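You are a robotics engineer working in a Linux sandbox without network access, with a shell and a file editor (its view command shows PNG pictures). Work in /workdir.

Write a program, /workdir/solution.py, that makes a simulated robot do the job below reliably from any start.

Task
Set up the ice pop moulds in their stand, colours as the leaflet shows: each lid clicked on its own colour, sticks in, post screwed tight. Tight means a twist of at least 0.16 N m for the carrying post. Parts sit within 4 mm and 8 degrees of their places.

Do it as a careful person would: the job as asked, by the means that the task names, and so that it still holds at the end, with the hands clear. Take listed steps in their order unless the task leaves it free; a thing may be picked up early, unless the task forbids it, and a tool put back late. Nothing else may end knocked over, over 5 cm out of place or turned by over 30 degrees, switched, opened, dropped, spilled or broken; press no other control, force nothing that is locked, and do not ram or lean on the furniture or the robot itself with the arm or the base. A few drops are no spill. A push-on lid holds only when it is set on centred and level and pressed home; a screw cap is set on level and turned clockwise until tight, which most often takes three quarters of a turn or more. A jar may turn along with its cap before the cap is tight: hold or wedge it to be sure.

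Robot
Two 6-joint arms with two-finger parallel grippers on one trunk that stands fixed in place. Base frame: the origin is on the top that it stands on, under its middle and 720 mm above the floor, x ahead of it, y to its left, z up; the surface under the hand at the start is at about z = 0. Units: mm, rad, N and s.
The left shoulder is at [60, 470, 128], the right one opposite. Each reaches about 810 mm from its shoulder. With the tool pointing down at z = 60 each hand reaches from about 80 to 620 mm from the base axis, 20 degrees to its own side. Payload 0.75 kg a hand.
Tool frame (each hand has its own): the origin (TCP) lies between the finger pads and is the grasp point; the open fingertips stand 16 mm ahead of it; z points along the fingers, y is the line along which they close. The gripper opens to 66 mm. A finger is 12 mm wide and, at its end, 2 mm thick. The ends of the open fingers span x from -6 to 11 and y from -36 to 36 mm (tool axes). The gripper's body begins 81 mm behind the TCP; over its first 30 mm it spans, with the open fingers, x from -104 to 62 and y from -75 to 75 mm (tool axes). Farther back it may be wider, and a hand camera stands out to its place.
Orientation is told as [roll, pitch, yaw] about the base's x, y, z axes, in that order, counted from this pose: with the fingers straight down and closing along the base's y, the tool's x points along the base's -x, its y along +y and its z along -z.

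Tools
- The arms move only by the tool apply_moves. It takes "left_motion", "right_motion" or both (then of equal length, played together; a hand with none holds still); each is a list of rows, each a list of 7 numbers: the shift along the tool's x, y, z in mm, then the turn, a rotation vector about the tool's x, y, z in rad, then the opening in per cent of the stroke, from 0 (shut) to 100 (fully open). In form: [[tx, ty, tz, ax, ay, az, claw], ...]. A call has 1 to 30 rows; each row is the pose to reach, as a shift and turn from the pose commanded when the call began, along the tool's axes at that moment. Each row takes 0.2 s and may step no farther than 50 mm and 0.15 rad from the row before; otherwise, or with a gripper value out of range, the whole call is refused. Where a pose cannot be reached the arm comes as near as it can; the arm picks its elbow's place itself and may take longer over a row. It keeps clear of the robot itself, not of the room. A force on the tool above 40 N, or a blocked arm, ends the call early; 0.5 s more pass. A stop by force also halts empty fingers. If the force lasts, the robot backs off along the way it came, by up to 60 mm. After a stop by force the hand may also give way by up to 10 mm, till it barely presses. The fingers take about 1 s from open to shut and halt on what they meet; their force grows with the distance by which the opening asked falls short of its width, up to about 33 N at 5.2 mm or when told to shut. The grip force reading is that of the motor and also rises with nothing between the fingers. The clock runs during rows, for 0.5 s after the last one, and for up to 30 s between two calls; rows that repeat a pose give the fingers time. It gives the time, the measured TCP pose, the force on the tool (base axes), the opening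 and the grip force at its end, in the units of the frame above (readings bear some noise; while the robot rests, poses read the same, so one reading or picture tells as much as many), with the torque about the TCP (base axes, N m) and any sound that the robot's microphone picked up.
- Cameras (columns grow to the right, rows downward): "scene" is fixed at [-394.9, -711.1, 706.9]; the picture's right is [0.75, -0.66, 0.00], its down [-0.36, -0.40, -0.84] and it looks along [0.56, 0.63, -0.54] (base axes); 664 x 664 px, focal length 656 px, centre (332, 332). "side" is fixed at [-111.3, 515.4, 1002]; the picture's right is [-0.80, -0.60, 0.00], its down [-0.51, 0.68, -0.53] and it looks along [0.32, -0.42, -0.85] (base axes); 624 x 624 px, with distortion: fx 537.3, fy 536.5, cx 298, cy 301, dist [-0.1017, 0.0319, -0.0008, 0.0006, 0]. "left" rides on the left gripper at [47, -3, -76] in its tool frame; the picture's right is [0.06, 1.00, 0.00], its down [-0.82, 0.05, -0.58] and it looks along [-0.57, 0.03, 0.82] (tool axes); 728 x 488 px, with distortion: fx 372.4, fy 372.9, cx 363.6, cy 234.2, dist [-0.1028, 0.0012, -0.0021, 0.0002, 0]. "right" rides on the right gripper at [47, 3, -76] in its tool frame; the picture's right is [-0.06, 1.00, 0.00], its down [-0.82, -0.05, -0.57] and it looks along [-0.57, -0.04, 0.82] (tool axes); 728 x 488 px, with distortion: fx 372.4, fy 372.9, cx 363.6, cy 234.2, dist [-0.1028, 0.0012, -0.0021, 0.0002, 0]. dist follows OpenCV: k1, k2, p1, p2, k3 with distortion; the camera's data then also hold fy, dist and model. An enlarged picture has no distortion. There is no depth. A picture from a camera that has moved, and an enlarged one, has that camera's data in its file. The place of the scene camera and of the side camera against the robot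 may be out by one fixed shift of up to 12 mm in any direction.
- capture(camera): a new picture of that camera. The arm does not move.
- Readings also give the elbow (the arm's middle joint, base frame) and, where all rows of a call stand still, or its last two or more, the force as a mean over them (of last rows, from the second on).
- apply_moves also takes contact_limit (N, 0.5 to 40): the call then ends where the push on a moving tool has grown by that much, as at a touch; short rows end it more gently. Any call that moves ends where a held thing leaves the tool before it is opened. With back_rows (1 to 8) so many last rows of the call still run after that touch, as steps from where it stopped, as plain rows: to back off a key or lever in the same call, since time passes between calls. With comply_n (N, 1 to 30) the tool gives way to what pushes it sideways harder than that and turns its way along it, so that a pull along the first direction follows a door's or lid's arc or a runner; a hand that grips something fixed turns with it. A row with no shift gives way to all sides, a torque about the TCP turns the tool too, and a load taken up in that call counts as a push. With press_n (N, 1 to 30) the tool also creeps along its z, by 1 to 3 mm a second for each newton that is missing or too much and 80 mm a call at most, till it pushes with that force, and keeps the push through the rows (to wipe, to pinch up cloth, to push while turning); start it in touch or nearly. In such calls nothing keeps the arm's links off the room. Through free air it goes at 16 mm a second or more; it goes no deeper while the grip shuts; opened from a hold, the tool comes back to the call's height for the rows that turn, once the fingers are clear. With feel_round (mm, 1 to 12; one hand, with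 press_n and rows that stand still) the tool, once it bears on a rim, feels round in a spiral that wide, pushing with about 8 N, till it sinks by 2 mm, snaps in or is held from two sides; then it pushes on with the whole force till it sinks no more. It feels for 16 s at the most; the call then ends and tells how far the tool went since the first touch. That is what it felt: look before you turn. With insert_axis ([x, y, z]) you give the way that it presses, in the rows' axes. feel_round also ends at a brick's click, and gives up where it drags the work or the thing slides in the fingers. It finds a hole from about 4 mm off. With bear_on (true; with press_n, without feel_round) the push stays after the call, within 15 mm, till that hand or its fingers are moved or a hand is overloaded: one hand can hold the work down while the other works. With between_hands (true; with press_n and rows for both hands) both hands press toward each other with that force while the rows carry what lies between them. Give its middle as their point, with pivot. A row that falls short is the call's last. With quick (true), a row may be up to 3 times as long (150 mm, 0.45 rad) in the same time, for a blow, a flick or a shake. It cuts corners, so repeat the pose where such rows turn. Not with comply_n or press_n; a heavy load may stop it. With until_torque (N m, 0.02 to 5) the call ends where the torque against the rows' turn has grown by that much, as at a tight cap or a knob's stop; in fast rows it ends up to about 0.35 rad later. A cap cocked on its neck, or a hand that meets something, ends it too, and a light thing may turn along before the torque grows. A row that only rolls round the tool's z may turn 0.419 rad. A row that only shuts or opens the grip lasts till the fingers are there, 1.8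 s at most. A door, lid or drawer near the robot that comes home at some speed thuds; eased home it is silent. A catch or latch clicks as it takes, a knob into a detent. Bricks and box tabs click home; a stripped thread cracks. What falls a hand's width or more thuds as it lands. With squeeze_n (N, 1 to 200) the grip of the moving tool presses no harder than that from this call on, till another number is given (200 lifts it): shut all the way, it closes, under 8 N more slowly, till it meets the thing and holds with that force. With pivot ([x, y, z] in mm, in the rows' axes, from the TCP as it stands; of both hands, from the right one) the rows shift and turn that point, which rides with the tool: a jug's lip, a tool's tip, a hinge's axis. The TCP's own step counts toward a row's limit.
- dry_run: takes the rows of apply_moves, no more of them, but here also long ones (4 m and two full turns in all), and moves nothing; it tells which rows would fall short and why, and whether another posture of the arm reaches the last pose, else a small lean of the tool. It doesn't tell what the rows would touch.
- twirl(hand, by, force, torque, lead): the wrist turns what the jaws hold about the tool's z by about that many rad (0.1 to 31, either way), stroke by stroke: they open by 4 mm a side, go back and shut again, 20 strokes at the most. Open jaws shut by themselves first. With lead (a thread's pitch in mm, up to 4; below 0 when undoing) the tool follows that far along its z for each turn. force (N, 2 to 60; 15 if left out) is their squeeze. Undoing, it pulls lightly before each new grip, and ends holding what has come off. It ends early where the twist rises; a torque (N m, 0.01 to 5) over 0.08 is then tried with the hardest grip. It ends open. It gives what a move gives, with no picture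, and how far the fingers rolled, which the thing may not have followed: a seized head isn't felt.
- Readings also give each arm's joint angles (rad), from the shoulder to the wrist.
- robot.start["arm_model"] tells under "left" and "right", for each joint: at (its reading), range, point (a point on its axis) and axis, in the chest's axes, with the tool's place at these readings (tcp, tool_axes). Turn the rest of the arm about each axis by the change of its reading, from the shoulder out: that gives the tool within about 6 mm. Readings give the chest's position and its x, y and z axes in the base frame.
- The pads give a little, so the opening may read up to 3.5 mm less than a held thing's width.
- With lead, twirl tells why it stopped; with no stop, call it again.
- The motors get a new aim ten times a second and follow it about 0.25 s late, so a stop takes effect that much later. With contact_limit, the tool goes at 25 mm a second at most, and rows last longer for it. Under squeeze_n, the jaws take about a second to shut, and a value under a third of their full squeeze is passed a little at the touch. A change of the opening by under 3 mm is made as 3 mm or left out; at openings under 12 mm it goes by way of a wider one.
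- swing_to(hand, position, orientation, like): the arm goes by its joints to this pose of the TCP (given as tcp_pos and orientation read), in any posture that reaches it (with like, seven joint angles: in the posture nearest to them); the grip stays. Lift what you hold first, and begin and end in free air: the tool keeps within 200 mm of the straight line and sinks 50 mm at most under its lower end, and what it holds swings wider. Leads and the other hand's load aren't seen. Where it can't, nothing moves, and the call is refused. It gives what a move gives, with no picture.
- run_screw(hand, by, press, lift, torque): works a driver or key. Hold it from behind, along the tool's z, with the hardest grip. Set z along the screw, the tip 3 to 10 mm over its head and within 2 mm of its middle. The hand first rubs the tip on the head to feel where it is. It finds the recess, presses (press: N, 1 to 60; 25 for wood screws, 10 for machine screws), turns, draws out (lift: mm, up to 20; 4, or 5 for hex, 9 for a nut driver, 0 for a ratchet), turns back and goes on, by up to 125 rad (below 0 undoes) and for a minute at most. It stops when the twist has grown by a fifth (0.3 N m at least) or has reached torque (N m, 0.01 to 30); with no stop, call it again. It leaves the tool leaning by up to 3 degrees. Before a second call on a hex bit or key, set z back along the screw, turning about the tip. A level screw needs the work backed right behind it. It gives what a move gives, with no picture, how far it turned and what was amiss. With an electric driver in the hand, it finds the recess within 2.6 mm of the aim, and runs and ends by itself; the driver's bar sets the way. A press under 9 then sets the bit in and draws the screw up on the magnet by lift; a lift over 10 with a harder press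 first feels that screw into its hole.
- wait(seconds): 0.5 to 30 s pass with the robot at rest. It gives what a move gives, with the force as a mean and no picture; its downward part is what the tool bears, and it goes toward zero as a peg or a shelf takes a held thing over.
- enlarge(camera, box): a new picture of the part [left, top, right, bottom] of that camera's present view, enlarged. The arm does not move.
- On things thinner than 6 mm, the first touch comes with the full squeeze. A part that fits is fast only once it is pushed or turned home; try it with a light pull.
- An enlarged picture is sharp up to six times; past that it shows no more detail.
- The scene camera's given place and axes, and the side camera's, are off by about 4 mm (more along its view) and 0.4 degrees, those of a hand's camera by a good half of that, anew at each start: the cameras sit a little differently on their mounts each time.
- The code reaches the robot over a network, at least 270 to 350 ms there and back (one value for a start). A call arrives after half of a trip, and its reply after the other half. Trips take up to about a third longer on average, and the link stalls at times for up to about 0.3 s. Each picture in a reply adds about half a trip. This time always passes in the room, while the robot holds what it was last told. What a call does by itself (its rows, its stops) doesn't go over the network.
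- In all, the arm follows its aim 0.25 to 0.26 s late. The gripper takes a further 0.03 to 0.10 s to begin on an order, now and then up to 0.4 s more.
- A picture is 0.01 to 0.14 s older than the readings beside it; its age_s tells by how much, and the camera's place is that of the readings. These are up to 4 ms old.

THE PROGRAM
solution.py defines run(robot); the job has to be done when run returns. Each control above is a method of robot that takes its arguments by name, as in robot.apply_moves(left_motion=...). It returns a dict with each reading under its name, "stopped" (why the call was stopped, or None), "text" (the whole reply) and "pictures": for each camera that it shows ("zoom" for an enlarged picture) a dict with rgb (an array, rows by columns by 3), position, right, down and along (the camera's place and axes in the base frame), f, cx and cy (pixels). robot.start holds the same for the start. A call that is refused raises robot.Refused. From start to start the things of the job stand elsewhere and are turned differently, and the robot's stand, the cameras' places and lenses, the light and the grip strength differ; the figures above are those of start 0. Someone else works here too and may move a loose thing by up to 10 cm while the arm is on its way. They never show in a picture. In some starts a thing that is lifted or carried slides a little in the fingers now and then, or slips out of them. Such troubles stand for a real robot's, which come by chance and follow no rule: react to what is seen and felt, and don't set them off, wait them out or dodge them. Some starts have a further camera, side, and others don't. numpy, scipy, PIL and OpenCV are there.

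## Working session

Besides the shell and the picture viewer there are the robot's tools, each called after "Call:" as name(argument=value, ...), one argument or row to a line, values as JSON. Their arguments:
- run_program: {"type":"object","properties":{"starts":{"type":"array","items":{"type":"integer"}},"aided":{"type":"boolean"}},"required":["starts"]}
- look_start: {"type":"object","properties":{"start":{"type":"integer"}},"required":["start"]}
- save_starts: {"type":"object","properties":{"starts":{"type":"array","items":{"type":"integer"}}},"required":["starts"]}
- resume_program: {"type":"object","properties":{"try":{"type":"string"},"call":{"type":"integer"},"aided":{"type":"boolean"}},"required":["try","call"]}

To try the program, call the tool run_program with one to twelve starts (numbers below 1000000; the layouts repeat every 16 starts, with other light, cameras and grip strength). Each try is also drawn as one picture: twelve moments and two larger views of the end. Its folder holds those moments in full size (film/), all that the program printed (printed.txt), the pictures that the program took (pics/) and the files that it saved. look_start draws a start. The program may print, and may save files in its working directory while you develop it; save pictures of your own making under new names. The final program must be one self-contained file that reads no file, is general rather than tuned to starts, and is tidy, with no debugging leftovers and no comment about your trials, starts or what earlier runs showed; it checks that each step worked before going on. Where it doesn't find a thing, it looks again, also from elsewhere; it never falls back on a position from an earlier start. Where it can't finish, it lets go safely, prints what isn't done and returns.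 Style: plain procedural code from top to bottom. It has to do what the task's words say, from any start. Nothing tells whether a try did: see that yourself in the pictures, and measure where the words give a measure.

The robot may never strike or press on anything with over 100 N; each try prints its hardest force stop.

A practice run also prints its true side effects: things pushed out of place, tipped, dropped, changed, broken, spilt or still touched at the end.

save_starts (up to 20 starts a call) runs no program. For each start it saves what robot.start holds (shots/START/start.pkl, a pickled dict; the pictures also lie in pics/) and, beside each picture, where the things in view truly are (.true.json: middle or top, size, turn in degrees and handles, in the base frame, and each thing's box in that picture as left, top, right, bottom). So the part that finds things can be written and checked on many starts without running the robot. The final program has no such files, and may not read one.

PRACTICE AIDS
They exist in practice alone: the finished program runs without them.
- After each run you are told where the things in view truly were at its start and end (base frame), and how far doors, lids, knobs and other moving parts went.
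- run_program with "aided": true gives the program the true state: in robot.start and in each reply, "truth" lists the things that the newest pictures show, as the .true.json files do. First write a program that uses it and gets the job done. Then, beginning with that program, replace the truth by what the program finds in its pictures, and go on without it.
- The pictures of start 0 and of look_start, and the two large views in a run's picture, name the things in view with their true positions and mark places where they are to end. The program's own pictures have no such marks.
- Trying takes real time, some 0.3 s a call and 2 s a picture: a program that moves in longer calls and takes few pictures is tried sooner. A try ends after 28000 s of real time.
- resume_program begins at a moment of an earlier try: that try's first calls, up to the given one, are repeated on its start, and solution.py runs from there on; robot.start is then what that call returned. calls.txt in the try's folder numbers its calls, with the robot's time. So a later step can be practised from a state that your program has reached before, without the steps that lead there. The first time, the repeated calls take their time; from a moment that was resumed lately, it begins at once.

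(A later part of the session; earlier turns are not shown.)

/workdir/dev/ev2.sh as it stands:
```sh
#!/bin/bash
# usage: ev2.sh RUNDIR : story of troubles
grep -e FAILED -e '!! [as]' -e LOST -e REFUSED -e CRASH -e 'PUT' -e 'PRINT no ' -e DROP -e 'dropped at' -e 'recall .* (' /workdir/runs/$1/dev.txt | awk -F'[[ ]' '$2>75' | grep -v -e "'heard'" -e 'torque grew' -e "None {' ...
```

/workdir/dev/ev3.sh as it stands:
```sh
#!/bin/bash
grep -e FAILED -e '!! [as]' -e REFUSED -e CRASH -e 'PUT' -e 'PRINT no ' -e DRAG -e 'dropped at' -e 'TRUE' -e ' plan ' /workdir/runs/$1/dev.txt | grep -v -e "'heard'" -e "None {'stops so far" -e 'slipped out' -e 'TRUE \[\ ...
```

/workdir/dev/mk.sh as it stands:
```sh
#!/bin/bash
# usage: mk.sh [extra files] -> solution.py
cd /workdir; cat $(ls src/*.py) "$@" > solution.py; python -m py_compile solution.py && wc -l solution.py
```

```bash
cd /workdir; R=$(ls runs | tail -1); dev/ev3.sh $R | grep -v 't[012]) [0-9] [a-z]* [xy]' | cut -c1-85 | head -44; grep -B1 -A1 'press 3' runs/$R/dev.txt | grep -v '^--' | sed -e 's/^\[[0-9 ]*\] *//' -e 's/|[^)]*)//' | paste - - - | cut -c1-130
```

```text
538 dropped at [202,-124,261]
547 TRUE [([151,-97,4],-92,90,[0,8])] found [146. -97.   3.]
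547 plan s1 (200,-99,3|87 t90) 9 left x70 red
589 dropped at [221,20,234]
601 TRUE [([73,-32,10],19,90,[0,20])] found None
603 TRUE [([73,-32,10],19,90,[0,20])] found [ 70. -34.   4.]
603 plan s2 (18,-50,4|105 t90) 5 left y70 green
639 dropped at [177,-261,233]
647 TRUE [([67,-301,4],-93,90,[0,8])] found None
653 TRUE [([67,-301,4],-93,90,[0,8])] found [  60. -302.    3.]
653 plan s3 (114,-305,3|87 t90) 12 right x45 blue
720 dropped at [218,-274,231]
728 TRUE [] found [ 229. -282.   61.]
760 dropped at [268,-175,269]
767 TRUE [([255,-177,47],84,90,[43,51])] found [ 249. -179.   46.]
767 plan s5 (302,-185,41|83 t85) 8 right x44 yellow
800 dropped at [253,-218,251]
808 TRUE [([327,-169,4],-157,90,[0,8])] found [ 323. -173.    3.]
808 plan s6 (344,-222,2|22 t90) 19 right x110 None (350,-414,7|0 t90)
829 plan s6 (349,-413,1|0 t89) 8 right x45 purple
before (103.8,-96.1,25.5	press 3 (102.8,-99.7,16.5 F [-0.2, 8.9, 5.7]	jaws left 0 -> 19.1 26.1
before (7.5,-296.1,25.8	press 3 (4.9,-294.2,20.2 F [-0.8, -0.4, 6.5]	jaws right 0 -> 18.8 25.9
before (310.3,-140.5,20.6	press 3 (312.9,-138.0,12.3 F [1.7, 0.3, 10.5]	jaws right 0 -> 19.0 26.6
before (347.9,-307.3,20.7	press 3 (349.2,-305.3,12.9 F [-4.2, -1.0, 11.3]	jaws right 0 -> 18.8 26.1
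```

```bash
cd /workdir; cp -r src src_bak_1550; echo "DROP['p']=dict(post=.6,mould=.05,lid=.07,stick=.25)" > dev/drop4.py; dev/mk.sh dev/h.py dev/drop.py dev/drop4.py
```

```text
2643 solution.py
```

Call:
run_program(
  starts=[79,80,81,82],
)

```text
start 79: the program ran to its end; ended at 2568 s after 926 calls; force stops 0; side effects: none; picture: runs/058_start79/film.png
truly, at the start (base frame, mm): red mould middle [104.0, 122.0, 44.0], turned 9.0 degrees; pop stick middle [260.0, -305.0, 61.0], turned -98.0 degrees; orange mould middle [156.0, 272.0, 44.0], turned 176.0 degrees; pop stick middle [254.0, -349.0, 61.0], turned -98.0 degrees; yellow mould middle [413.0, 40.0, 44.0], turned -155.0 degrees; pop stick middle [247.0, -394.0, 61.0], turned -98.0 degrees; green mould middle [443.0, 360.0, 44.0], turned -154.0 degrees; pop stick middle [216.0, -298.0, 61.0], turned -98.0 degrees; blue mould middle [411.0, 224.0, 44.0], turned 130.0 degrees; pop stick middle [210.0, -343.0, 61.0], turned -98.0 degrees; purple mould middle [108.0, -75.0, 44.0], turned -95.0 degrees; pop stick middle [204.0, -388.0, 61.0], turned -98.0 degrees; red lid middle [363.0, -370.0, 9.0], turned -76.0 degrees; orange lid middle [376.0, -451.0, 9.0], turned -162.0 degrees; yellow lid middle [342.0, -234.0, 9.0], turned -28.0 degrees; green lid middle [414.0, -211.0, 9.0], turned -76.0 degrees
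truly, at the end (base frame, mm): red mould middle [316.0, 55.0, 52.0], turned 90.0 degrees; pop stick middle [315.0, 55.0, 94.0], turned 88.0 degrees; orange mould middle [315.0, -29.0, 52.0], turned 90.0 degrees; pop stick middle [235.0, -114.0, 94.0], turned 91.0 degrees; yellow mould middle [316.0, -114.0, 52.0], turned -90.0 degrees; pop stick middle [236.0, 55.0, 94.0], turned 90.0 degrees; green mould middle [235.0, 55.0, 52.0], turned -91.0 degrees; pop stick middle [235.0, -30.0, 94.0], turned -90.0 degrees; blue mould middle [235.0, -30.0, 52.0], turned 89.0 degrees; pop stick middle [315.0, -29.0, 94.0], turned -90.0 degrees; purple mould middle [235.0, -114.0, 52.0], turned -90.0 degrees; pop stick middle [316.0, -114.0, 94.0], turned 91.0 degrees; red lid middle [316.0, 55.0, 98.0], turned -91.0 degrees; orange lid middle [315.0, -29.0, 98.0], turned 90.0 degrees; yellow lid middle [316.0, -114.0, 98.0], turned -90.0 degrees; green lid middle [235.0, 55.0, 98.0], turned -93.0 degrees
done

start 80: the program ran to its end; ended at 2585 s after 978 calls; force stops 0; side effects: none; picture: runs/058_start80/film.png
truly, at the start (base frame, mm): red mould middle [398.0, 266.0, 44.0], turned -159.0 degrees; pop stick middle [248.0, -193.0, 61.0], turned -90.0 degrees; orange mould middle [404.0, 80.0, 44.0], turned 138.0 degrees; pop stick middle [247.0, -238.0, 61.0], turned -90.0 degrees; yellow mould middle [124.0, 104.0, 44.0], turned 21.0 degrees; pop stick middle [247.0, -283.0, 61.0], turned -90.0 degrees; green mould middle [42.0, 201.0, 44.0], turned -144.0 degrees; pop stick middle [204.0, -192.0, 61.0], turned -90.0 degrees; blue mould middle [167.0, 277.0, 44.0], turned -99.0 degrees; pop stick middle [203.0, -237.0, 61.0], turned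 -90.0 degrees; purple mould middle [478.0, 407.0, 44.0], turned -164.0 degrees; pop stick middle [203.0, -282.0, 61.0], turned -90.0 degrees; red lid middle [87.0, -20.0, 9.0], turned -76.0 degrees; orange lid middle [459.0, -351.0, 9.0], turned -86.0 degrees; yellow lid middle [407.0, -13.0, 9.0], turned 176.0 degrees; green lid middle [476.0, -250.0, 9.0], turned -59.0 degrees
truly, at the end (base frame, mm): red mould middle [315.0, 156.0, 52.0], turned -90.0 degrees; pop stick middle [236.0, 155.0, 94.0], turned 91.0 degrees; orange mould middle [314.0, 69.0, 52.0], turned 90.0 degrees; pop stick middle [236.0, -16.0, 94.0], turned -90.0 degrees; yellow mould middle [315.0, -15.0, 52.0], turned 90.0 degrees; pop stick middle [315.0, -15.0, 94.0], turned 90.0 degrees; green mould middle [235.0, 155.0, 52.0], turned -90.0 degrees; pop stick middle [315.0, 156.0, 94.0], turned 90.0 degrees; blue mould middle [235.0, 69.0, 52.0], turned 90.0 degrees; pop stick middle [314.0, 69.0, 94.0], turned -91.0 degrees; purple mould middle [236.0, -16.0, 52.0], turned 90.0 degrees; pop stick middle [235.0, 69.0, 94.0], turned -91.0 degrees; red lid middle [315.0, 156.0, 98.0], turned -90.0 degrees; orange lid middle [314.0, 69.0, 98.0], turned 90.0 degrees; yellow lid middle [315.0, -15.0, 98.0], turned -90.0 degrees; green lid middle [235.0, 155.0, 98.0], turned -90.0 degrees
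done

start 81: the program ran to its end; ended at 2689 s after 1009 calls; force stops 1, the hardest at 41 N; side effects: none; picture: runs/058_start81/film.png
truly, at the start (base frame, mm): red mould middle [489.0, 274.0, 44.0], turned -87.0 degrees; pop stick middle [270.0, -247.0, 61.0], turned -82.0 degrees; orange mould middle [395.0, 111.0, 44.0], turned 102.0 degrees; pop stick middle [276.0, -291.0, 61.0], turned -82.0 degrees; yellow mould middle [435.0, 207.0, 44.0], turned 174.0 degrees; pop stick middle [282.0, -336.0, 61.0], turned -82.0 degrees; green mould middle [220.0, 485.0, 44.0], turned -171.0 degrees; pop stick middle [226.0, -253.0, 61.0], turned -82.0 degrees; blue mould middle [397.0, 446.0, 44.0], turned 44.0 degrees; pop stick middle [233.0, -297.0, 61.0], turned -82.0 degrees; purple mould middle [120.0, 284.0, 44.0], turned 154.0 degrees; pop stick middle [239.0, -342.0, 61.0], turned -82.0 degrees; red lid middle [379.0, -263.0, 9.0], turned -74.0 degrees; orange lid middle [151.0, -282.0, 9.0], turned 124.0 degrees; yellow lid middle [345.0, -461.0, 9.0], turned -141.0 degrees; green lid middle [410.0, -83.0, 9.0], turned -121.0 degrees
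truly, at the end (base frame, mm): red mould middle [315.0, 105.0, 52.0], turned -90.0 degrees; pop stick middle [235.0, -65.0, 94.0], turned 90.0 degrees; orange mould middle [315.0, 20.0, 52.0], turned -90.0 degrees; pop stick middle [315.0, 20.0, 94.0], turned -90.0 degrees; yellow mould middle [314.0, -64.0, 52.0], turned -90.0 degrees; pop stick middle [314.0, -64.0, 94.0], turned 89.0 degrees; green mould middle [235.0, 104.0, 52.0], turned 90.0 degrees; pop stick middle [235.0, 104.0, 94.0], turned -92.0 degrees; blue mould middle [235.0, 20.0, 52.0], turned 90.0 degrees; pop stick middle [315.0, 105.0, 94.0], turned 91.0 degrees; purple mould middle [235.0, -65.0, 52.0], turned -90.0 degrees; pop stick middle [235.0, 21.0, 94.0], turned 90.0 degrees; red lid middle [315.0, 105.0, 98.0], turned -90.0 degrees; orange lid middle [315.0, 20.0, 98.0], turned -89.0 degrees; yellow lid middle [314.0, -64.0, 98.0], turned -90.0 degrees; green lid middle [235.0, 104.0, 98.0], turned 89.0 degrees
done

start 82: the program ran to its end; ended at 2715 s after 997 calls; force stops 0; side effects: none; picture: runs/058_start82/film.png
truly, at the start (base frame, mm): red mould middle [395.0, 516.0, 44.0], turned -53.0 degrees; pop stick middle [96.0, -141.0, 61.0], turned -78.0 degrees; orange mould middle [433.0, 239.0, 44.0], turned 59.0 degrees; pop stick middle [105.0, -185.0, 61.0], turned -78.0 degrees; yellow mould middle [409.0, 148.0, 44.0], turned -53.0 degrees; pop stick middle [114.0, -229.0, 61.0], turned -78.0 degrees; green mould middle [431.0, 346.0, 44.0], turned -107.0 degrees; pop stick middle [52.0, -150.0, 61.0], turned -78.0 degrees; blue mould middle [99.0, 238.0, 44.0], turned 123.0 degrees; pop stick middle [62.0, -194.0, 61.0], turned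 -78.0 degrees; purple mould middle [181.0, 364.0, 44.0], turned -114.0 degrees; pop stick middle [71.0, -238.0, 61.0], turned -78.0 degrees; red lid middle [533.0, -326.0, 9.0], turned 54.0 degrees; orange lid middle [163.0, -352.0, 9.0], turned 111.0 degrees; yellow lid middle [335.0, -317.0, 9.0], turned 87.0 degrees; green lid middle [404.0, 33.0, 9.0], turned 164.0 degrees
truly, at the end (base frame, mm): red mould middle [315.0, 156.0, 52.0], turned -90.0 degrees; pop stick middle [315.0, 156.0, 94.0], turned 90.0 degrees; orange mould middle [315.0, 69.0, 52.0], turned -90.0 degrees; pop stick middle [235.0, -15.0, 94.0], turned 90.0 degrees; yellow mould middle [315.0, -15.0, 52.0], turned -90.0 degrees; pop stick middle [235.0, 70.0, 94.0], turned -90.0 degrees; green mould middle [235.0, 155.0, 52.0], turned -90.0 degrees; pop stick middle [315.0, -15.0, 94.0], turned 90.0 degrees; blue mould middle [235.0, 70.0, 52.0], turned 89.0 degrees; pop stick middle [235.0, 154.0, 94.0], turned -88.0 degrees; purple mould middle [235.0, -15.0, 52.0], turned -90.0 degrees; pop stick middle [315.0, 69.0, 94.0], turned -90.0 degrees; red lid middle [315.0, 156.0, 98.0], turned 90.0 degrees; orange lid middle [315.0, 69.0, 98.0], turned -89.0 degrees; yellow lid middle [315.0, -15.0, 98.0], turned 90.0 degrees; green lid middle [235.0, 155.0, 98.0], turned 90.0 degrees
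done
```

```bash
cd /workdir && dev/mk.sh && python dev/lint.py; wc -l solution.py; dev/ev2.sh runs/058_start81 2>&1 | tail -40; ls runs | tail -8
```

```text
2504 solution.py
2504 solution.py
grep: /workdir/runs/runs/058_start81/dev.txt: No such file or directory
054_start69
055_start69
056_start69
057_start69
058_start79
058_start80
058_start81
058_start82
```

```bash
cd /workdir && dev/ev2.sh 058_start81 2>&1 | tail -40; grep -n -i "stop" runs/058_start81/calls.txt | head -20; cat runs/058_start81/printed.txt | tail -30
```

```text
575 dropped at [246.8, -20.1, 247.6]
577 LOST stick 1 True
584 recall stick 1 (302.9,-35.7,79.1|-87.7 t63.5) in None.
612 LOST stick 1 True
612 put the stick 1 did not stay in its place
618 recall stick 1 (320.9,105.9,33.6|89.6 t0.4) in red lid.
678 dropped at [292.7, 93.5, 314.2]
680 LOST stick 2 True
686 recall stick 2 (216.9,80.0,60.7|-115.0 t65.2) in None.
823 dropped at [335.7, -128.4, 243.2]
825 LOST stick 6 True
831 recall stick 6 (332.9,-143.8,3.3|-137.3 t90.2) in None.
854 drag no hand can get at the stick 2 as it lies
854 PRINT no hand can get at the stick 2 as it lies
854 LOST stick 2 True
866 recall stick 2 (197.7,80.9,65.1|66.9 t94.0) in None.
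866 drag no hand can get at the stick 2 as it lies
866 PRINT no hand can get at the stick 2 as it lies
866 LOST stick 2 True
871 recall stick 2 (198.5,81.5,62.8|-113.9 t89.4) in None.
871 drag no hand can get at the stick 2 as it lies
871 PRINT no hand can get at the stick 2 as it lies
871 LOST stick 2 True
880 recall stick 2 (196.6,81.6,66.3|-113.5 t90.5) in None.
967 !! apply_moves stopped in row 4 (left hand): the force on the tool passed its limit at 41 N (the readings 
969 pick the left hand did not get there (stopped in row 4 (left hand): the force on the tool passed its limit
done
```

```bash
cd /workdir && cat src/l_job.py; grep -n "truth\|open(\|pickle\|start0\|runs/" solution.py | head
```

```text
# ---------------------------------------------------------------- screwing the post on

TIGHT, KNOB_GRIP, KNOB_OPENING = 0.16, 121.0, 44.0
POST_SET_ON, POST_HOME = PLATE + 9, PLATE + 5
STROKE_BEGIN, STROKE_TURN, LEAST_TURN = -2.0, 3.6, 10.0


def on_knob(hand, height=0.0):
    """The tool's pose at that height over the post's knob, with the wrist rolled back for a stroke."""
    q = joints_for(hand, tool_pose(*apply(things["post"]["T"], (0, 0, KNOB_GRIP + height))))
    q[5] = STROKE_BEGIN + arms[hand]["offset"][5]
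    return forward(hand, q)


def roll(robot, hand, by, count, **options):
    """Roll the wrist in so many rows; it gives the reply and the torque against a clockwise turn."""
    arm = arms[hand]
    rows = [[0, 0, 0, 0, 0, by * min(k / count, 1), 100 * arm["claw"] / STROKE] for k in range(1, min(count + 4, 31))]
    reply = note(robot.apply_moves(**{hand + "_motion": rows}, **options))
    arm["aim"] = arm["aim"] @ flat(0, 0, by)
    if reply["stopped"] or options:
        take_aim(robot, hand)
    return reply, reply[hand + "_torque"][2]


def sight_post(robot, hand):
    """Measure the stand and the post on it from above; it gives the height of the post's foot."""
    view = look(robot, hand)
    if not sight_thing(view, "stand", True):
        raise missed(robot, "stand")
    stand = things["stand"]["T"]
    if not refit(view, "post", (0.5, 3, 0.01, 0.01)):
        lose("post", True)
        raise Failed("the post does not stand on its stud")
    height = apply(inv(stand), things["post"]["T"][:3, 3])[2]
    move_thing("post", stand @ shift(0, 0, np.clip(height, POST_HOME - 1, POST_SET_ON + 1)))
    return height


def tighten(robot, hand):
    """Bear on the knob and turn it in small steps; it tells whether the twist came well over what is asked."""
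    send(robot, hand, [shift(0, 0, -1.5) @ arms[hand]["aim"]])
    return any(roll(robot, hand, 0.04, 1)[1] > 2 * TIGHT + 0.01 for _ in range(15))


def close_on_knob(robot, hand):
    """Take the knob between the fingers; it tells whether they hold it."""
    glide(robot, hand, on_knob(hand))
    sight_post(robot, hand)
    settle(robot, hand, on_knob(hand))
    set_jaws(robot, hand, 0)
    return 26 < arms[hand]["width"] < 34


def undo_post(robot, hand, by):
    """Turn a post that has jammed on its thread back by at least that much."""
    for _ in range(int(by / STROKE_TURN) + 1):
        roll(robot, hand, STROKE_BEGIN + STROKE_TURN - arms[hand]["read"][5], 12)
        set_jaws(robot, hand, 0)
        roll(robot, hand, -STROKE_TURN, 26)
        set_jaws(robot, hand, KNOB_OPENING)


def screw_post(robot):
    """Turn the post clockwise by its knob, stroke by stroke, until it is tight."""
    hand = max(HANDS, key=lambda hand: leeway(hand, joints_for(hand, on_knob(hand, 25))))
    arm, post = arms[hand], things["post"]
    arm["claw"] = KNOB_OPENING
    travel(robot, hand, on_knob(hand, 35))
    sight_post(robot, hand)
    for _ in range(11):
        tight = False
        if close_on_knob(robot, hand):
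            begin = arm["read"][5]
            stopped = roll(robot, hand, STROKE_TURN, 30, press_n=6, until_torque=0.11)[0]["stopped"]
            tight = stopped and tighten(robot, hand)
            post["turned"] = post.get("turned", 0) + arm["read"][5] - begin
        set_jaws(robot, hand, KNOB_OPENING)
        if tight and post["turned"] > LEAST_TURN:
            break
        if tight:
            undo_post(robot, hand, post.pop("turned") + 1)
        roll(robot, hand, STROKE_BEGIN - arm["read"][5], 12)
    back_off(robot, hand)
    height = sight_post(robot, hand)
    if not tight or height > (POST_SET_ON + POST_HOME) / 2 + 1:
        if height > POST_SET_ON - 1.5:
            done.discard("post")
        raise Failed("the post did not screw home")


# ---------------------------------------------------------------- the job

MOST_TRIES = 12

tries = collections.Counter()


# A task is (part, goals, places where it may be left on the way).

def post_tasks():
    goals = [("stand", flat(0, 0, yaw, POST_SET_ON)) for yaw in np.radians(np.arange(0, 360, 15))]
    return [] if "post" in done else [("post", goals, [])]


def mould_tasks():
    tasks = []
    for k in (2, 5, 1, 4, 0, 3):
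        name = slot_colours[k] + " mould"
        free = [[place for place in both_ways("stand", slot) if is_free(place, name)] for slot in SLOTS]
        if name not in done and free[k]:
            tasks.append((name, free[k], sum(free[:k] + free[k + 1:], [])))
    return tasks


def lid_tasks():
    return [(c + " lid", both_ways(c + " mould", LID_SEAT), []) for c in slot_colours
            if c + " mould" in done and c + " lid" not in done]


def stick_tasks():
    """The lid farthest from the block is filled first, if need be by way of a nearer one."""
    lids = [c + " lid" for c in slot_colours if {c + " mould", c + " lid"} <= done]
    lids.sort(key=lambda lid: -norm(middle_of(lid) - middle_of("block")))
    empty = [both_ways(lid, STICK_SEAT) for lid in lids if not guests(lid)]
    if not empty:
        return []
    return [(name, empty[0], sum(empty[1:], [])) for name in STICKS if name not in done]


def next_leg(tasks):
    """The first leg of the first task that can be done in one go, else of the cheapest: (leg, task)."""
    best = None
    for task in tasks:
        leg = plan(*task)
        if leg and (best is None or leg[0] < best[0][0]):
            best = leg, task
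            if leg[0] < ONE_GO:
                break
    return best


def work_off(robot, open_tasks):
    """Do the tasks of one step, a leg at a time, until none is left that can be done."""
    last = None
    while True:
        for name in list(lost):
            if name in lost and lost[name]["searches"] < 2:
                attempt(find_again, robot, name)
        tasks = [task for task in open_tasks() if task[0] in things and tries[task[0]] < MOST_TRIES]
        busy = [hand for hand in HANDS if arms[hand]["holds"]]
        if busy:
            tasks = [task for task in tasks if task[0] == arms[busy[0]]["holds"]]
        found = next_leg(sorted(tasks, key=lambda task: task[0] != last))
        if found:
            (_, hand, G, width, place), (last, goals, _) = found
            tries[last] += 1
            if attempt(carry, robot, last, hand, G, width, place) and any(place is goal for goal in goals):
                done.add(last)
        elif busy:
            if not attempt(put_down, robot, busy[0]) and arms[busy[0]]["holds"]:
                return
        elif any(is_loose(task[0]) for task in tasks):
            name = next(task[0] for task in tasks if is_loose(task[0]))
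            tries[name] += MOST_TRIES // 3
            attempt(drag, robot, name)
            if name in things:
                lose(name, True)
        elif not any(part["searches"] < 2 for part in lost.values()):
            return


def what_is_left(tight):
    left = [] if tight else ["the post is not screwed tight"]
    for colour in COLOURS:
        if colour + " mould" not in done:
            left.append("the %s mould is not in its slot" % colour)
        if colour + " lid" not in done:
            left.append("the %s lid is not clicked on" % colour)
        if not guests(colour + " lid"):
            left.append("the %s lid has no stick" % colour)
    return left


def fit_post(robot):
    """Set the post on its stud and screw it tight; it tells whether that worked."""
    for _ in range(4):
        attempt(work_off, robot, post_tasks)
        if "post" in done and attempt(screw_post, robot):
            return True
    return False


def forget():
    """Begin with no knowledge of the room."""
    for memory in (arms, sounds, things, lost, tumbled, doubts, done, fixed_cameras, open_views, maps,
                   slot_colours, setbacks, tries):
        memory.clear()


def run(robot):
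    forget()
    tight = False
    rounds = 3 if attempt(survey, robot) else 0
    for _ in range(rounds):
        tight = tight or fit_post(robot)
        for open_tasks in (mould_tasks, lid_tasks, stick_tasks):
            attempt(work_off, robot, open_tasks)
        attempt(inspect_stand, robot)
        if not what_is_left(tight):
            break
        tries.subtract(dict.fromkeys(tries, MOST_TRIES // 3))
        for part in lost.values():
            part["searches"] = 1
    for hand in HANDS:
        if arms[hand]["holds"]:
            attempt(put_down, robot, hand)
        attempt(park, robot, hand)
    left = what_is_left(tight)
    print("not done: " + "; ".join(left) if left else "done")
```

```bash
cd /workdir && cp solution.py dev/final_a.py && md5sum solution.py && head -40 solution.py
```

```text
a5661b14eb528bee94fb0f595ea02963  solution.py
"""Ice pop set: screw the post on, then put in the moulds, the lids and the sticks.

Lengths are in mm, angles in rad, poses are 4 x 4 matrices in the base frame.
Each part is found by fitting its outline to the pictures. A grip is chosen that is
free of collisions at both ends; the hand's camera then guides the pick and the placing.
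"""
import collections
import functools
import itertools

import cv2
import numpy as np
from numpy.linalg import inv, norm
from scipy.ndimage import gaussian_filter, maximum_filter, uniform_filter
from scipy.optimize import least_squares
from scipy.spatial import ConvexHull
from scipy.spatial.transform import Rotation

HANDS = ("left", "right")
COLOURS = ("red", "orange", "yellow", "green", "blue", "purple")
UP = np.array([0.0, 0.0, 1.0])


# ---------------------------------------------------------------- poses

def rot_x(a):
    c, s = np.cos(a), np.sin(a)
    return np.array([[1, 0, 0], [0, c, -s], [0, s, c]])


def rot_y(a):
    c, s = np.cos(a), np.sin(a)
    return np.array([[c, 0, s], [0, 1, 0], [-s, 0, c]])


def rot_z(a):
    c, s = np.cos(a), np.sin(a)
    return np.array([[c, -s, 0], [s, c, 0], [0, 0, 1]])
```

Call:
run_program(
  starts=[101,102,103,104],
)

```text
start 101: the program ran to its end; ended at 1908 s after 763 calls; force stops 0; side effects: none; picture: runs/059_start101/film.png
truly, at the start (base frame, mm): red mould middle [71.0, 87.0, 44.0], turned -82.0 degrees; pop stick middle [232.0, -235.0, 61.0], turned -90.0 degrees; orange mould middle [547.0, 235.0, 44.0], turned -146.0 degrees; pop stick middle [232.0, -280.0, 61.0], turned -90.0 degrees; yellow mould middle [427.0, 32.0, 44.0], turned -85.0 degrees; pop stick middle [232.0, -325.0, 61.0], turned -90.0 degrees; green mould middle [404.0, 137.0, 44.0], turned 19.0 degrees; pop stick middle [188.0, -235.0, 61.0], turned -90.0 degrees; blue mould middle [434.0, 256.0, 44.0], turned -160.0 degrees; pop stick middle [188.0, -280.0, 61.0], turned -90.0 degrees; purple mould middle [443.0, 386.0, 44.0], turned -13.0 degrees; pop stick middle [188.0, -325.0, 61.0], turned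 -90.0 degrees; red lid middle [71.0, -90.0, 9.0], turned -104.0 degrees; orange lid middle [73.0, -288.0, 9.0], turned 106.0 degrees; yellow lid middle [317.0, -322.0, 9.0], turned -30.0 degrees; green lid middle [417.0, -143.0, 9.0], turned 153.0 degrees
truly, at the end (base frame, mm): red mould middle [315.0, 105.0, 52.0], turned 90.0 degrees; pop stick middle [234.0, 105.0, 94.0], turned 90.0 degrees; orange mould middle [315.0, 21.0, 52.0], turned 90.0 degrees; pop stick middle [235.0, 21.0, 94.0], turned -90.0 degrees; yellow mould middle [316.0, -65.0, 52.0], turned -90.0 degrees; pop stick middle [235.0, -64.0, 94.0], turned 92.0 degrees; green mould middle [235.0, 105.0, 52.0], turned 90.0 degrees; pop stick middle [315.0, 105.0, 94.0], turned -90.0 degrees; blue mould middle [235.0, 20.0, 52.0], turned 90.0 degrees; pop stick middle [315.0, 20.0, 94.0], turned 89.0 degrees; purple mould middle [235.0, -64.0, 52.0], turned -90.0 degrees; pop stick middle [315.0, -65.0, 94.0], turned 90.0 degrees; red lid middle [315.0, 105.0, 98.0], turned 90.0 degrees; orange lid middle [315.0, 21.0, 98.0], turned 90.0 degrees; yellow lid middle [316.0, -65.0, 98.0], turned -90.0 degrees; green lid middle [235.0, 105.0, 98.0], turned 90.0 degrees
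the red mould is not where it was
done

start 102: the program ran to its end; ended at 1771 s after 730 calls; force stops 0; side effects: none; picture: runs/059_start102/film.png
truly, at the start (base frame, mm): red mould middle [497.0, 314.0, 44.0], turned 74.0 degrees; pop stick middle [224.0, -273.0, 61.0], turned -85.0 degrees; orange mould middle [68.0, 287.0, 44.0], turned 50.0 degrees; pop stick middle [228.0, -318.0, 61.0], turned -85.0 degrees; yellow mould middle [79.0, 188.0, 44.0], turned 148.0 degrees; pop stick middle [231.0, -363.0, 61.0], turned -85.0 degrees; green mould middle [166.0, 335.0, 44.0], turned -124.0 degrees; pop stick middle [180.0, -277.0, 61.0], turned -85.0 degrees; blue mould middle [451.0, 198.0, 44.0], turned -164.0 degrees; pop stick middle [184.0, -322.0, 61.0], turned -85.0 degrees; purple mould middle [397.0, 109.0, 44.0], turned 88.0 degrees; pop stick middle [187.0, -367.0, 61.0], turned -85.0 degrees; red lid middle [363.0, -418.0, 9.0], turned 17.0 degrees; orange lid middle [398.0, -146.0, 9.0], turned 79.0 degrees; yellow lid middle [381.0, -338.0, 9.0], turned 100.0 degrees; green lid middle [374.0, -230.0, 9.0], turned 17.0 degrees
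truly, at the end (base frame, mm): red mould middle [315.0, 55.0, 52.0], turned 90.0 degrees; pop stick middle [235.0, 55.0, 94.0], turned 90.0 degrees; orange mould middle [315.0, -29.0, 52.0], turned -90.0 degrees; pop stick middle [235.0, -31.0, 95.0], turned -91.0 degrees; yellow mould middle [315.0, -115.0, 52.0], turned 90.0 degrees; pop stick middle [235.0, -114.0, 94.0], turned 88.0 degrees; green mould middle [235.0, 55.0, 52.0], turned -90.0 degrees; pop stick middle [315.0, 55.0, 94.0], turned -88.0 degrees; blue mould middle [235.0, -30.0, 52.0], turned -90.0 degrees; pop stick middle [314.0, -29.0, 94.0], turned 90.0 degrees; purple mould middle [235.0, -114.0, 52.0], turned -90.0 degrees; pop stick middle [314.0, -115.0, 94.0], turned 88.0 degrees; red lid middle [315.0, 55.0, 98.0], turned -90.0 degrees; orange lid middle [315.0, -29.0, 98.0], turned 90.0 degrees; yellow lid middle [315.0, -115.0, 98.0], turned 90.0 degrees; green lid middle [235.0, 55.0, 98.0], turned 90.0 degrees
the purple lid is not where it was
done

start 103: the program ran to its end; ended at 1861 s after 792 calls; force stops 0; side effects: none; picture: runs/059_start103/film.png
truly, at the start (base frame, mm): red mould middle [105.0, 179.0, 44.0], turned 120.0 degrees; pop stick middle [232.0, -185.0, 61.0], turned -90.0 degrees; orange mould middle [409.0, 44.0, 44.0], turned 21.0 degrees; pop stick middle [232.0, -230.0, 61.0], turned -90.0 degrees; yellow mould middle [91.0, 262.0, 44.0], turned 57.0 degrees; pop stick middle [232.0, -275.0, 61.0], turned -90.0 degrees; green mould middle [437.0, 378.0, 44.0], turned -27.0 degrees; pop stick middle [188.0, -185.0, 61.0], turned -90.0 degrees; blue mould middle [509.0, 460.0, 44.0], turned 131.0 degrees; pop stick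 middle [188.0, -230.0, 61.0], turned -90.0 degrees; purple mould middle [413.0, 288.0, 44.0], turned 164.0 degrees; pop stick middle [188.0, -275.0, 61.0], turned -90.0 degrees; red lid middle [236.0, -384.0, 9.0], turned -87.0 degrees; orange lid middle [529.0, -313.0, 9.0], turned -135.0 degrees; yellow lid middle [304.0, -144.0, 9.0], turned 19.0 degrees; green lid middle [415.0, -126.0, 9.0], turned 173.0 degrees
truly, at the end (base frame, mm): red mould middle [316.0, 156.0, 52.0], turned -90.0 degrees; pop stick middle [236.0, 155.0, 94.0], turned -89.0 degrees; orange mould middle [315.0, 70.0, 52.0], turned -90.0 degrees; pop stick middle [315.0, 70.0, 94.0], turned 91.0 degrees; yellow mould middle [315.0, -15.0, 52.0], turned 90.0 degrees; pop stick middle [236.0, -15.0, 94.0], turned 90.0 degrees; green mould middle [236.0, 155.0, 52.0], turned 90.0 degrees; pop stick middle [316.0, 156.0, 94.0], turned 89.0 degrees; blue mould middle [235.0, 70.0, 52.0], turned 90.0 degrees; pop stick middle [235.0, 69.0, 94.0], turned -90.0 degrees; purple mould middle [235.0, -15.0, 52.0], turned 90.0 degrees; pop stick middle [316.0, -15.0, 94.0], turned 90.0 degrees; red lid middle [316.0, 156.0, 98.0], turned 90.0 degrees; orange lid middle [315.0, 70.0, 98.0], turned 91.0 degrees; yellow lid middle [315.0, -15.0, 98.0], turned 90.0 degrees; green lid middle [236.0, 155.0, 98.0], turned -91.0 degrees
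done

start 104: the program ran to its end; ended at 1732 s after 715 calls; force stops 0; side effects: none; picture: runs/059_start104/film.png
truly, at the start (base frame, mm): red mould middle [304.0, 436.0, 44.0], turned 156.0 degrees; pop stick middle [232.0, -285.0, 61.0], turned -90.0 degrees; orange mould middle [421.0, 25.0, 44.0], turned -153.0 degrees; pop stick middle [232.0, -330.0, 61.0], turned -90.0 degrees; yellow mould middle [156.0, 246.0, 44.0], turned 96.0 degrees; pop stick middle [232.0, -375.0, 61.0], turned -90.0 degrees; green mould middle [167.0, 328.0, 13.0], turned 4.0 degrees; pop stick middle [188.0, -285.0, 61.0], turned -90.0 degrees; blue mould middle [537.0, 275.0, 44.0], turned 3.0 degrees; pop stick middle [188.0, -330.0, 61.0], turned -90.0 degrees; purple mould middle [127.0, 97.0, 44.0], turned -134.0 degrees; pop stick middle [188.0, -375.0, 61.0], turned -90.0 degrees; red lid middle [25.0, -267.0, 9.0], turned -169.0 degrees; orange lid middle [369.0, -520.0, 9.0], turned -90.0 degrees; yellow lid middle [397.0, -173.0, 9.0], turned 173.0 degrees; green lid middle [407.0, -280.0, 9.0], turned 159.0 degrees
truly, at the end (base frame, mm): red mould middle [315.0, 56.0, 52.0], turned -90.0 degrees; pop stick middle [234.0, 54.0, 94.0], turned 91.0 degrees; orange mould middle [314.0, -30.0, 52.0], turned -90.0 degrees; pop stick middle [235.0, -31.0, 94.0], turned 91.0 degrees; yellow mould middle [316.0, -114.0, 52.0], turned 90.0 degrees; pop stick middle [235.0, -115.0, 94.0], turned 89.0 degrees; green mould middle [234.0, 54.0, 52.0], turned -90.0 degrees; pop stick middle [314.0, 56.0, 94.0], turned 90.0 degrees; blue mould middle [235.0, -31.0, 52.0], turned 90.0 degrees; pop stick middle [315.0, -30.0, 94.0], turned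 -90.0 degrees; purple mould middle [236.0, -114.0, 52.0], turned -90.0 degrees; pop stick middle [316.0, -114.0, 94.0], turned 90.0 degrees; red lid middle [315.0, 56.0, 98.0], turned -90.0 degrees; orange lid middle [314.0, -30.0, 98.0], turned 90.0 degrees; yellow lid middle [316.0, -114.0, 98.0], turned 90.0 degrees; green lid middle [234.0, 54.0, 98.0], turned 90.0 degrees
the right hand did not get there (None)
done
```

```bash
cd /workdir && python dev/ends.py 059 && ls runs/059_start101 runs/059_start101/film
```

```text
runs/059_start101:
calls.txt
film
film.png
pics
printed.txt
solution.py

runs/059_start101/film:
00_0s.png
01_54s.png
02_100s.png
03_176s.png
04_285s.png
05_457s.png
06_632s.png
07_923s.png
08_1082s.png
09_1345s.png
10_1571s.png
11_1908s.png
```

View /workdir/runs/059_start104/film.png

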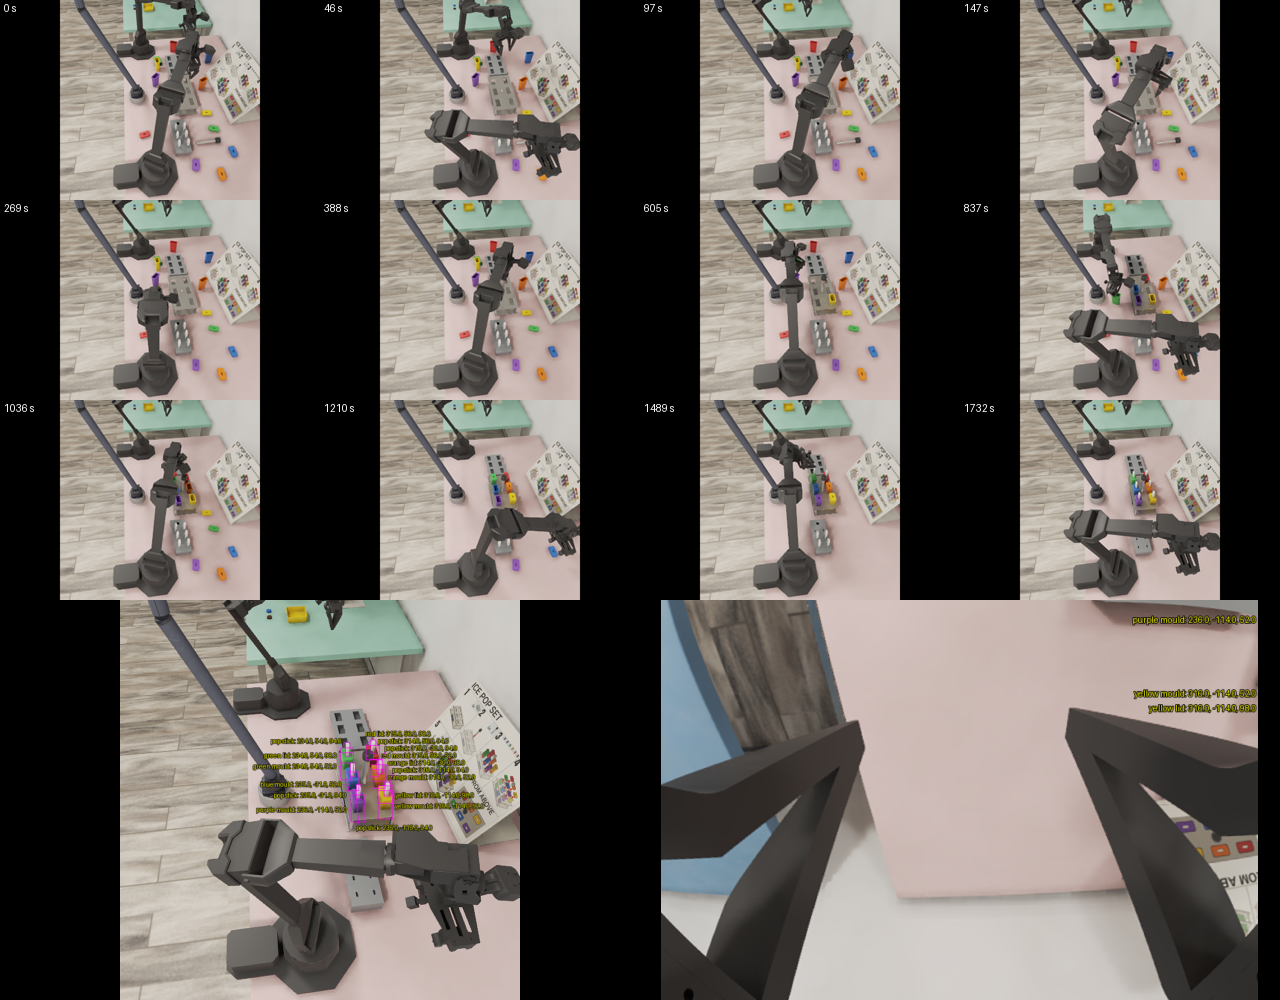

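View /workdir/v/a.png

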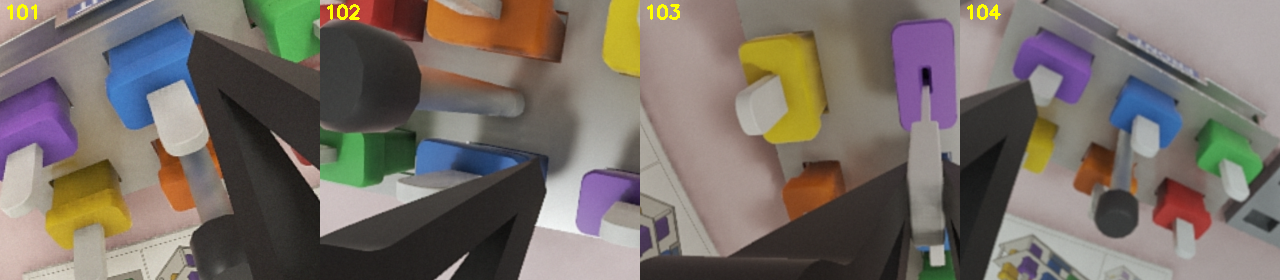

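```bash
cd /workdir && head -c 1500 runs/059_start101/calls.txt; echo; grep -n "0.04" runs/059_start101/calls.txt | head -5 | cut -c1-300; cat dev/ends.py
```

```text
1 1.0 s swing_to
2 5.7 s apply_moves
3 9.0 s apply_moves
4 10.2 s swing_to
5 14.9 s apply_moves
6 17.6 s apply_moves
7 18.0 s capture
8 18.6 s capture
9 30.6 s apply_moves
10 35.1 s apply_moves
11 36.8 s apply_moves
12 37.2 s capture
13 42.4 s apply_moves
14 46.9 s apply_moves
15 48.6 s apply_moves
16 49.0 s capture
17 54.0 s apply_moves
18 56.8 s apply_moves
19 57.2 s capture
20 62.2 s apply_moves
21 64.7 s apply_moves
22 65.1 s capture
23 70.0 s apply_moves
24 71.3 s apply_moves
25 71.7 s capture
26 76.9 s apply_moves
27 78.0 s apply_moves
28 82.6 s apply_moves
29 85.1 s apply_moves
30 85.5 s capture
31 90.7 s apply_moves
32 94.0 s apply_moves
33 94.4 s capture
34 99.6 s apply_moves
35 104.2 s apply_moves
36 106.7 s apply_moves
37 107.1 s capture
38 112.1 s apply_moves
39 115.5 s apply_moves
40 115.9 s capture
41 121.0 s apply_moves
42 122.7 s apply_moves
43 123.1 s capture
44 128.2 s apply_moves
45 128.5 s capture
46 133.3 s apply_moves
47 133.7 s capture
48 138.4 s apply_moves
49 139.5 s apply_moves
50 139.9 s capture
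51 144.9 s apply_moves
52 149.4 s apply_moves
53 151.9 s apply_moves
54 152.2 s capture
55 157.1 s apply_moves
56 160.0 s apply_moves
57 164.6 s apply_moves
58 166.3 s apply_moves
59 166.8 s capture
60 170.7 s apply_moves
61 171.1 s capture
62 175.9 s apply_moves
63 180.4 s apply_moves
64 182.1 s apply_moves
65 182.5 s capture
66 187.4 s apply_moves
67 191.9 s apply_moves
68 194.3 s apply_moves
69 194.6 s capture
70 229.2 s apply_moves
71 232.2 s apply_moves
import sys,glob,cv2,numpy as np,json,os
# ends.py RUNPREFIX... : crop of the stand from the last inspection pictures of each try
tiles=[]
for d in [d for p in sys.argv[1:] for d in sorted(glob.glob(f'runs/{p}*'))]:
    fs=sorted([f for f in glob.glob(d+'/pics/*.png') if f.endswith(('left.png','right.png'))],key=lambda f:int(os.path.basename(f).split('_')[0]))
    best=None
    for f in fs[-9:]:
        im=cv2.imread(f);h,s,v=cv2.split(cv2.cvtColor(im,cv2.COLOR_BGR2HSV));h=h.astype(int)*2
        m=[(abs((h-c+180)%360-180)<w)&(s>130)&(v>50) for c,w in((0,10),(27,10),(52,10),(122,35),(212,20),(274,20))]
        big=[]
        for k in m:
            n,l,st,c=cv2.connectedComponentsWithStats(k.astype(np.uint8))
            big.append((st[1:,4].max(),c[1+st[1:,4].argmax()]) if n>1 else (0,np.zeros(2)))
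        sc=min(b[0] for b in big)
        if best is None or sc>best[0]: best=(sc,im,np.median([b[1] for b in big],axis=0))
    _,im,c=best;x=int(np.clip(c[0]-160,0,im.shape[1]-320));y=int(np.clip(c[1]-150,0,im.shape[0]-280))
    t=im[y:y+280,x:x+320].copy();cv2.putText(t,d.split('start')[1],(4,18),0,.6,(0,255,255),2);tiles.append(t)
while len(tiles)%4: tiles.append(tiles[0]*0)
cv2.imwrite('v/a.png',np.vstack([np.hstack(tiles[k:k+4]) for k in range(0,len(tiles),4)]))
```

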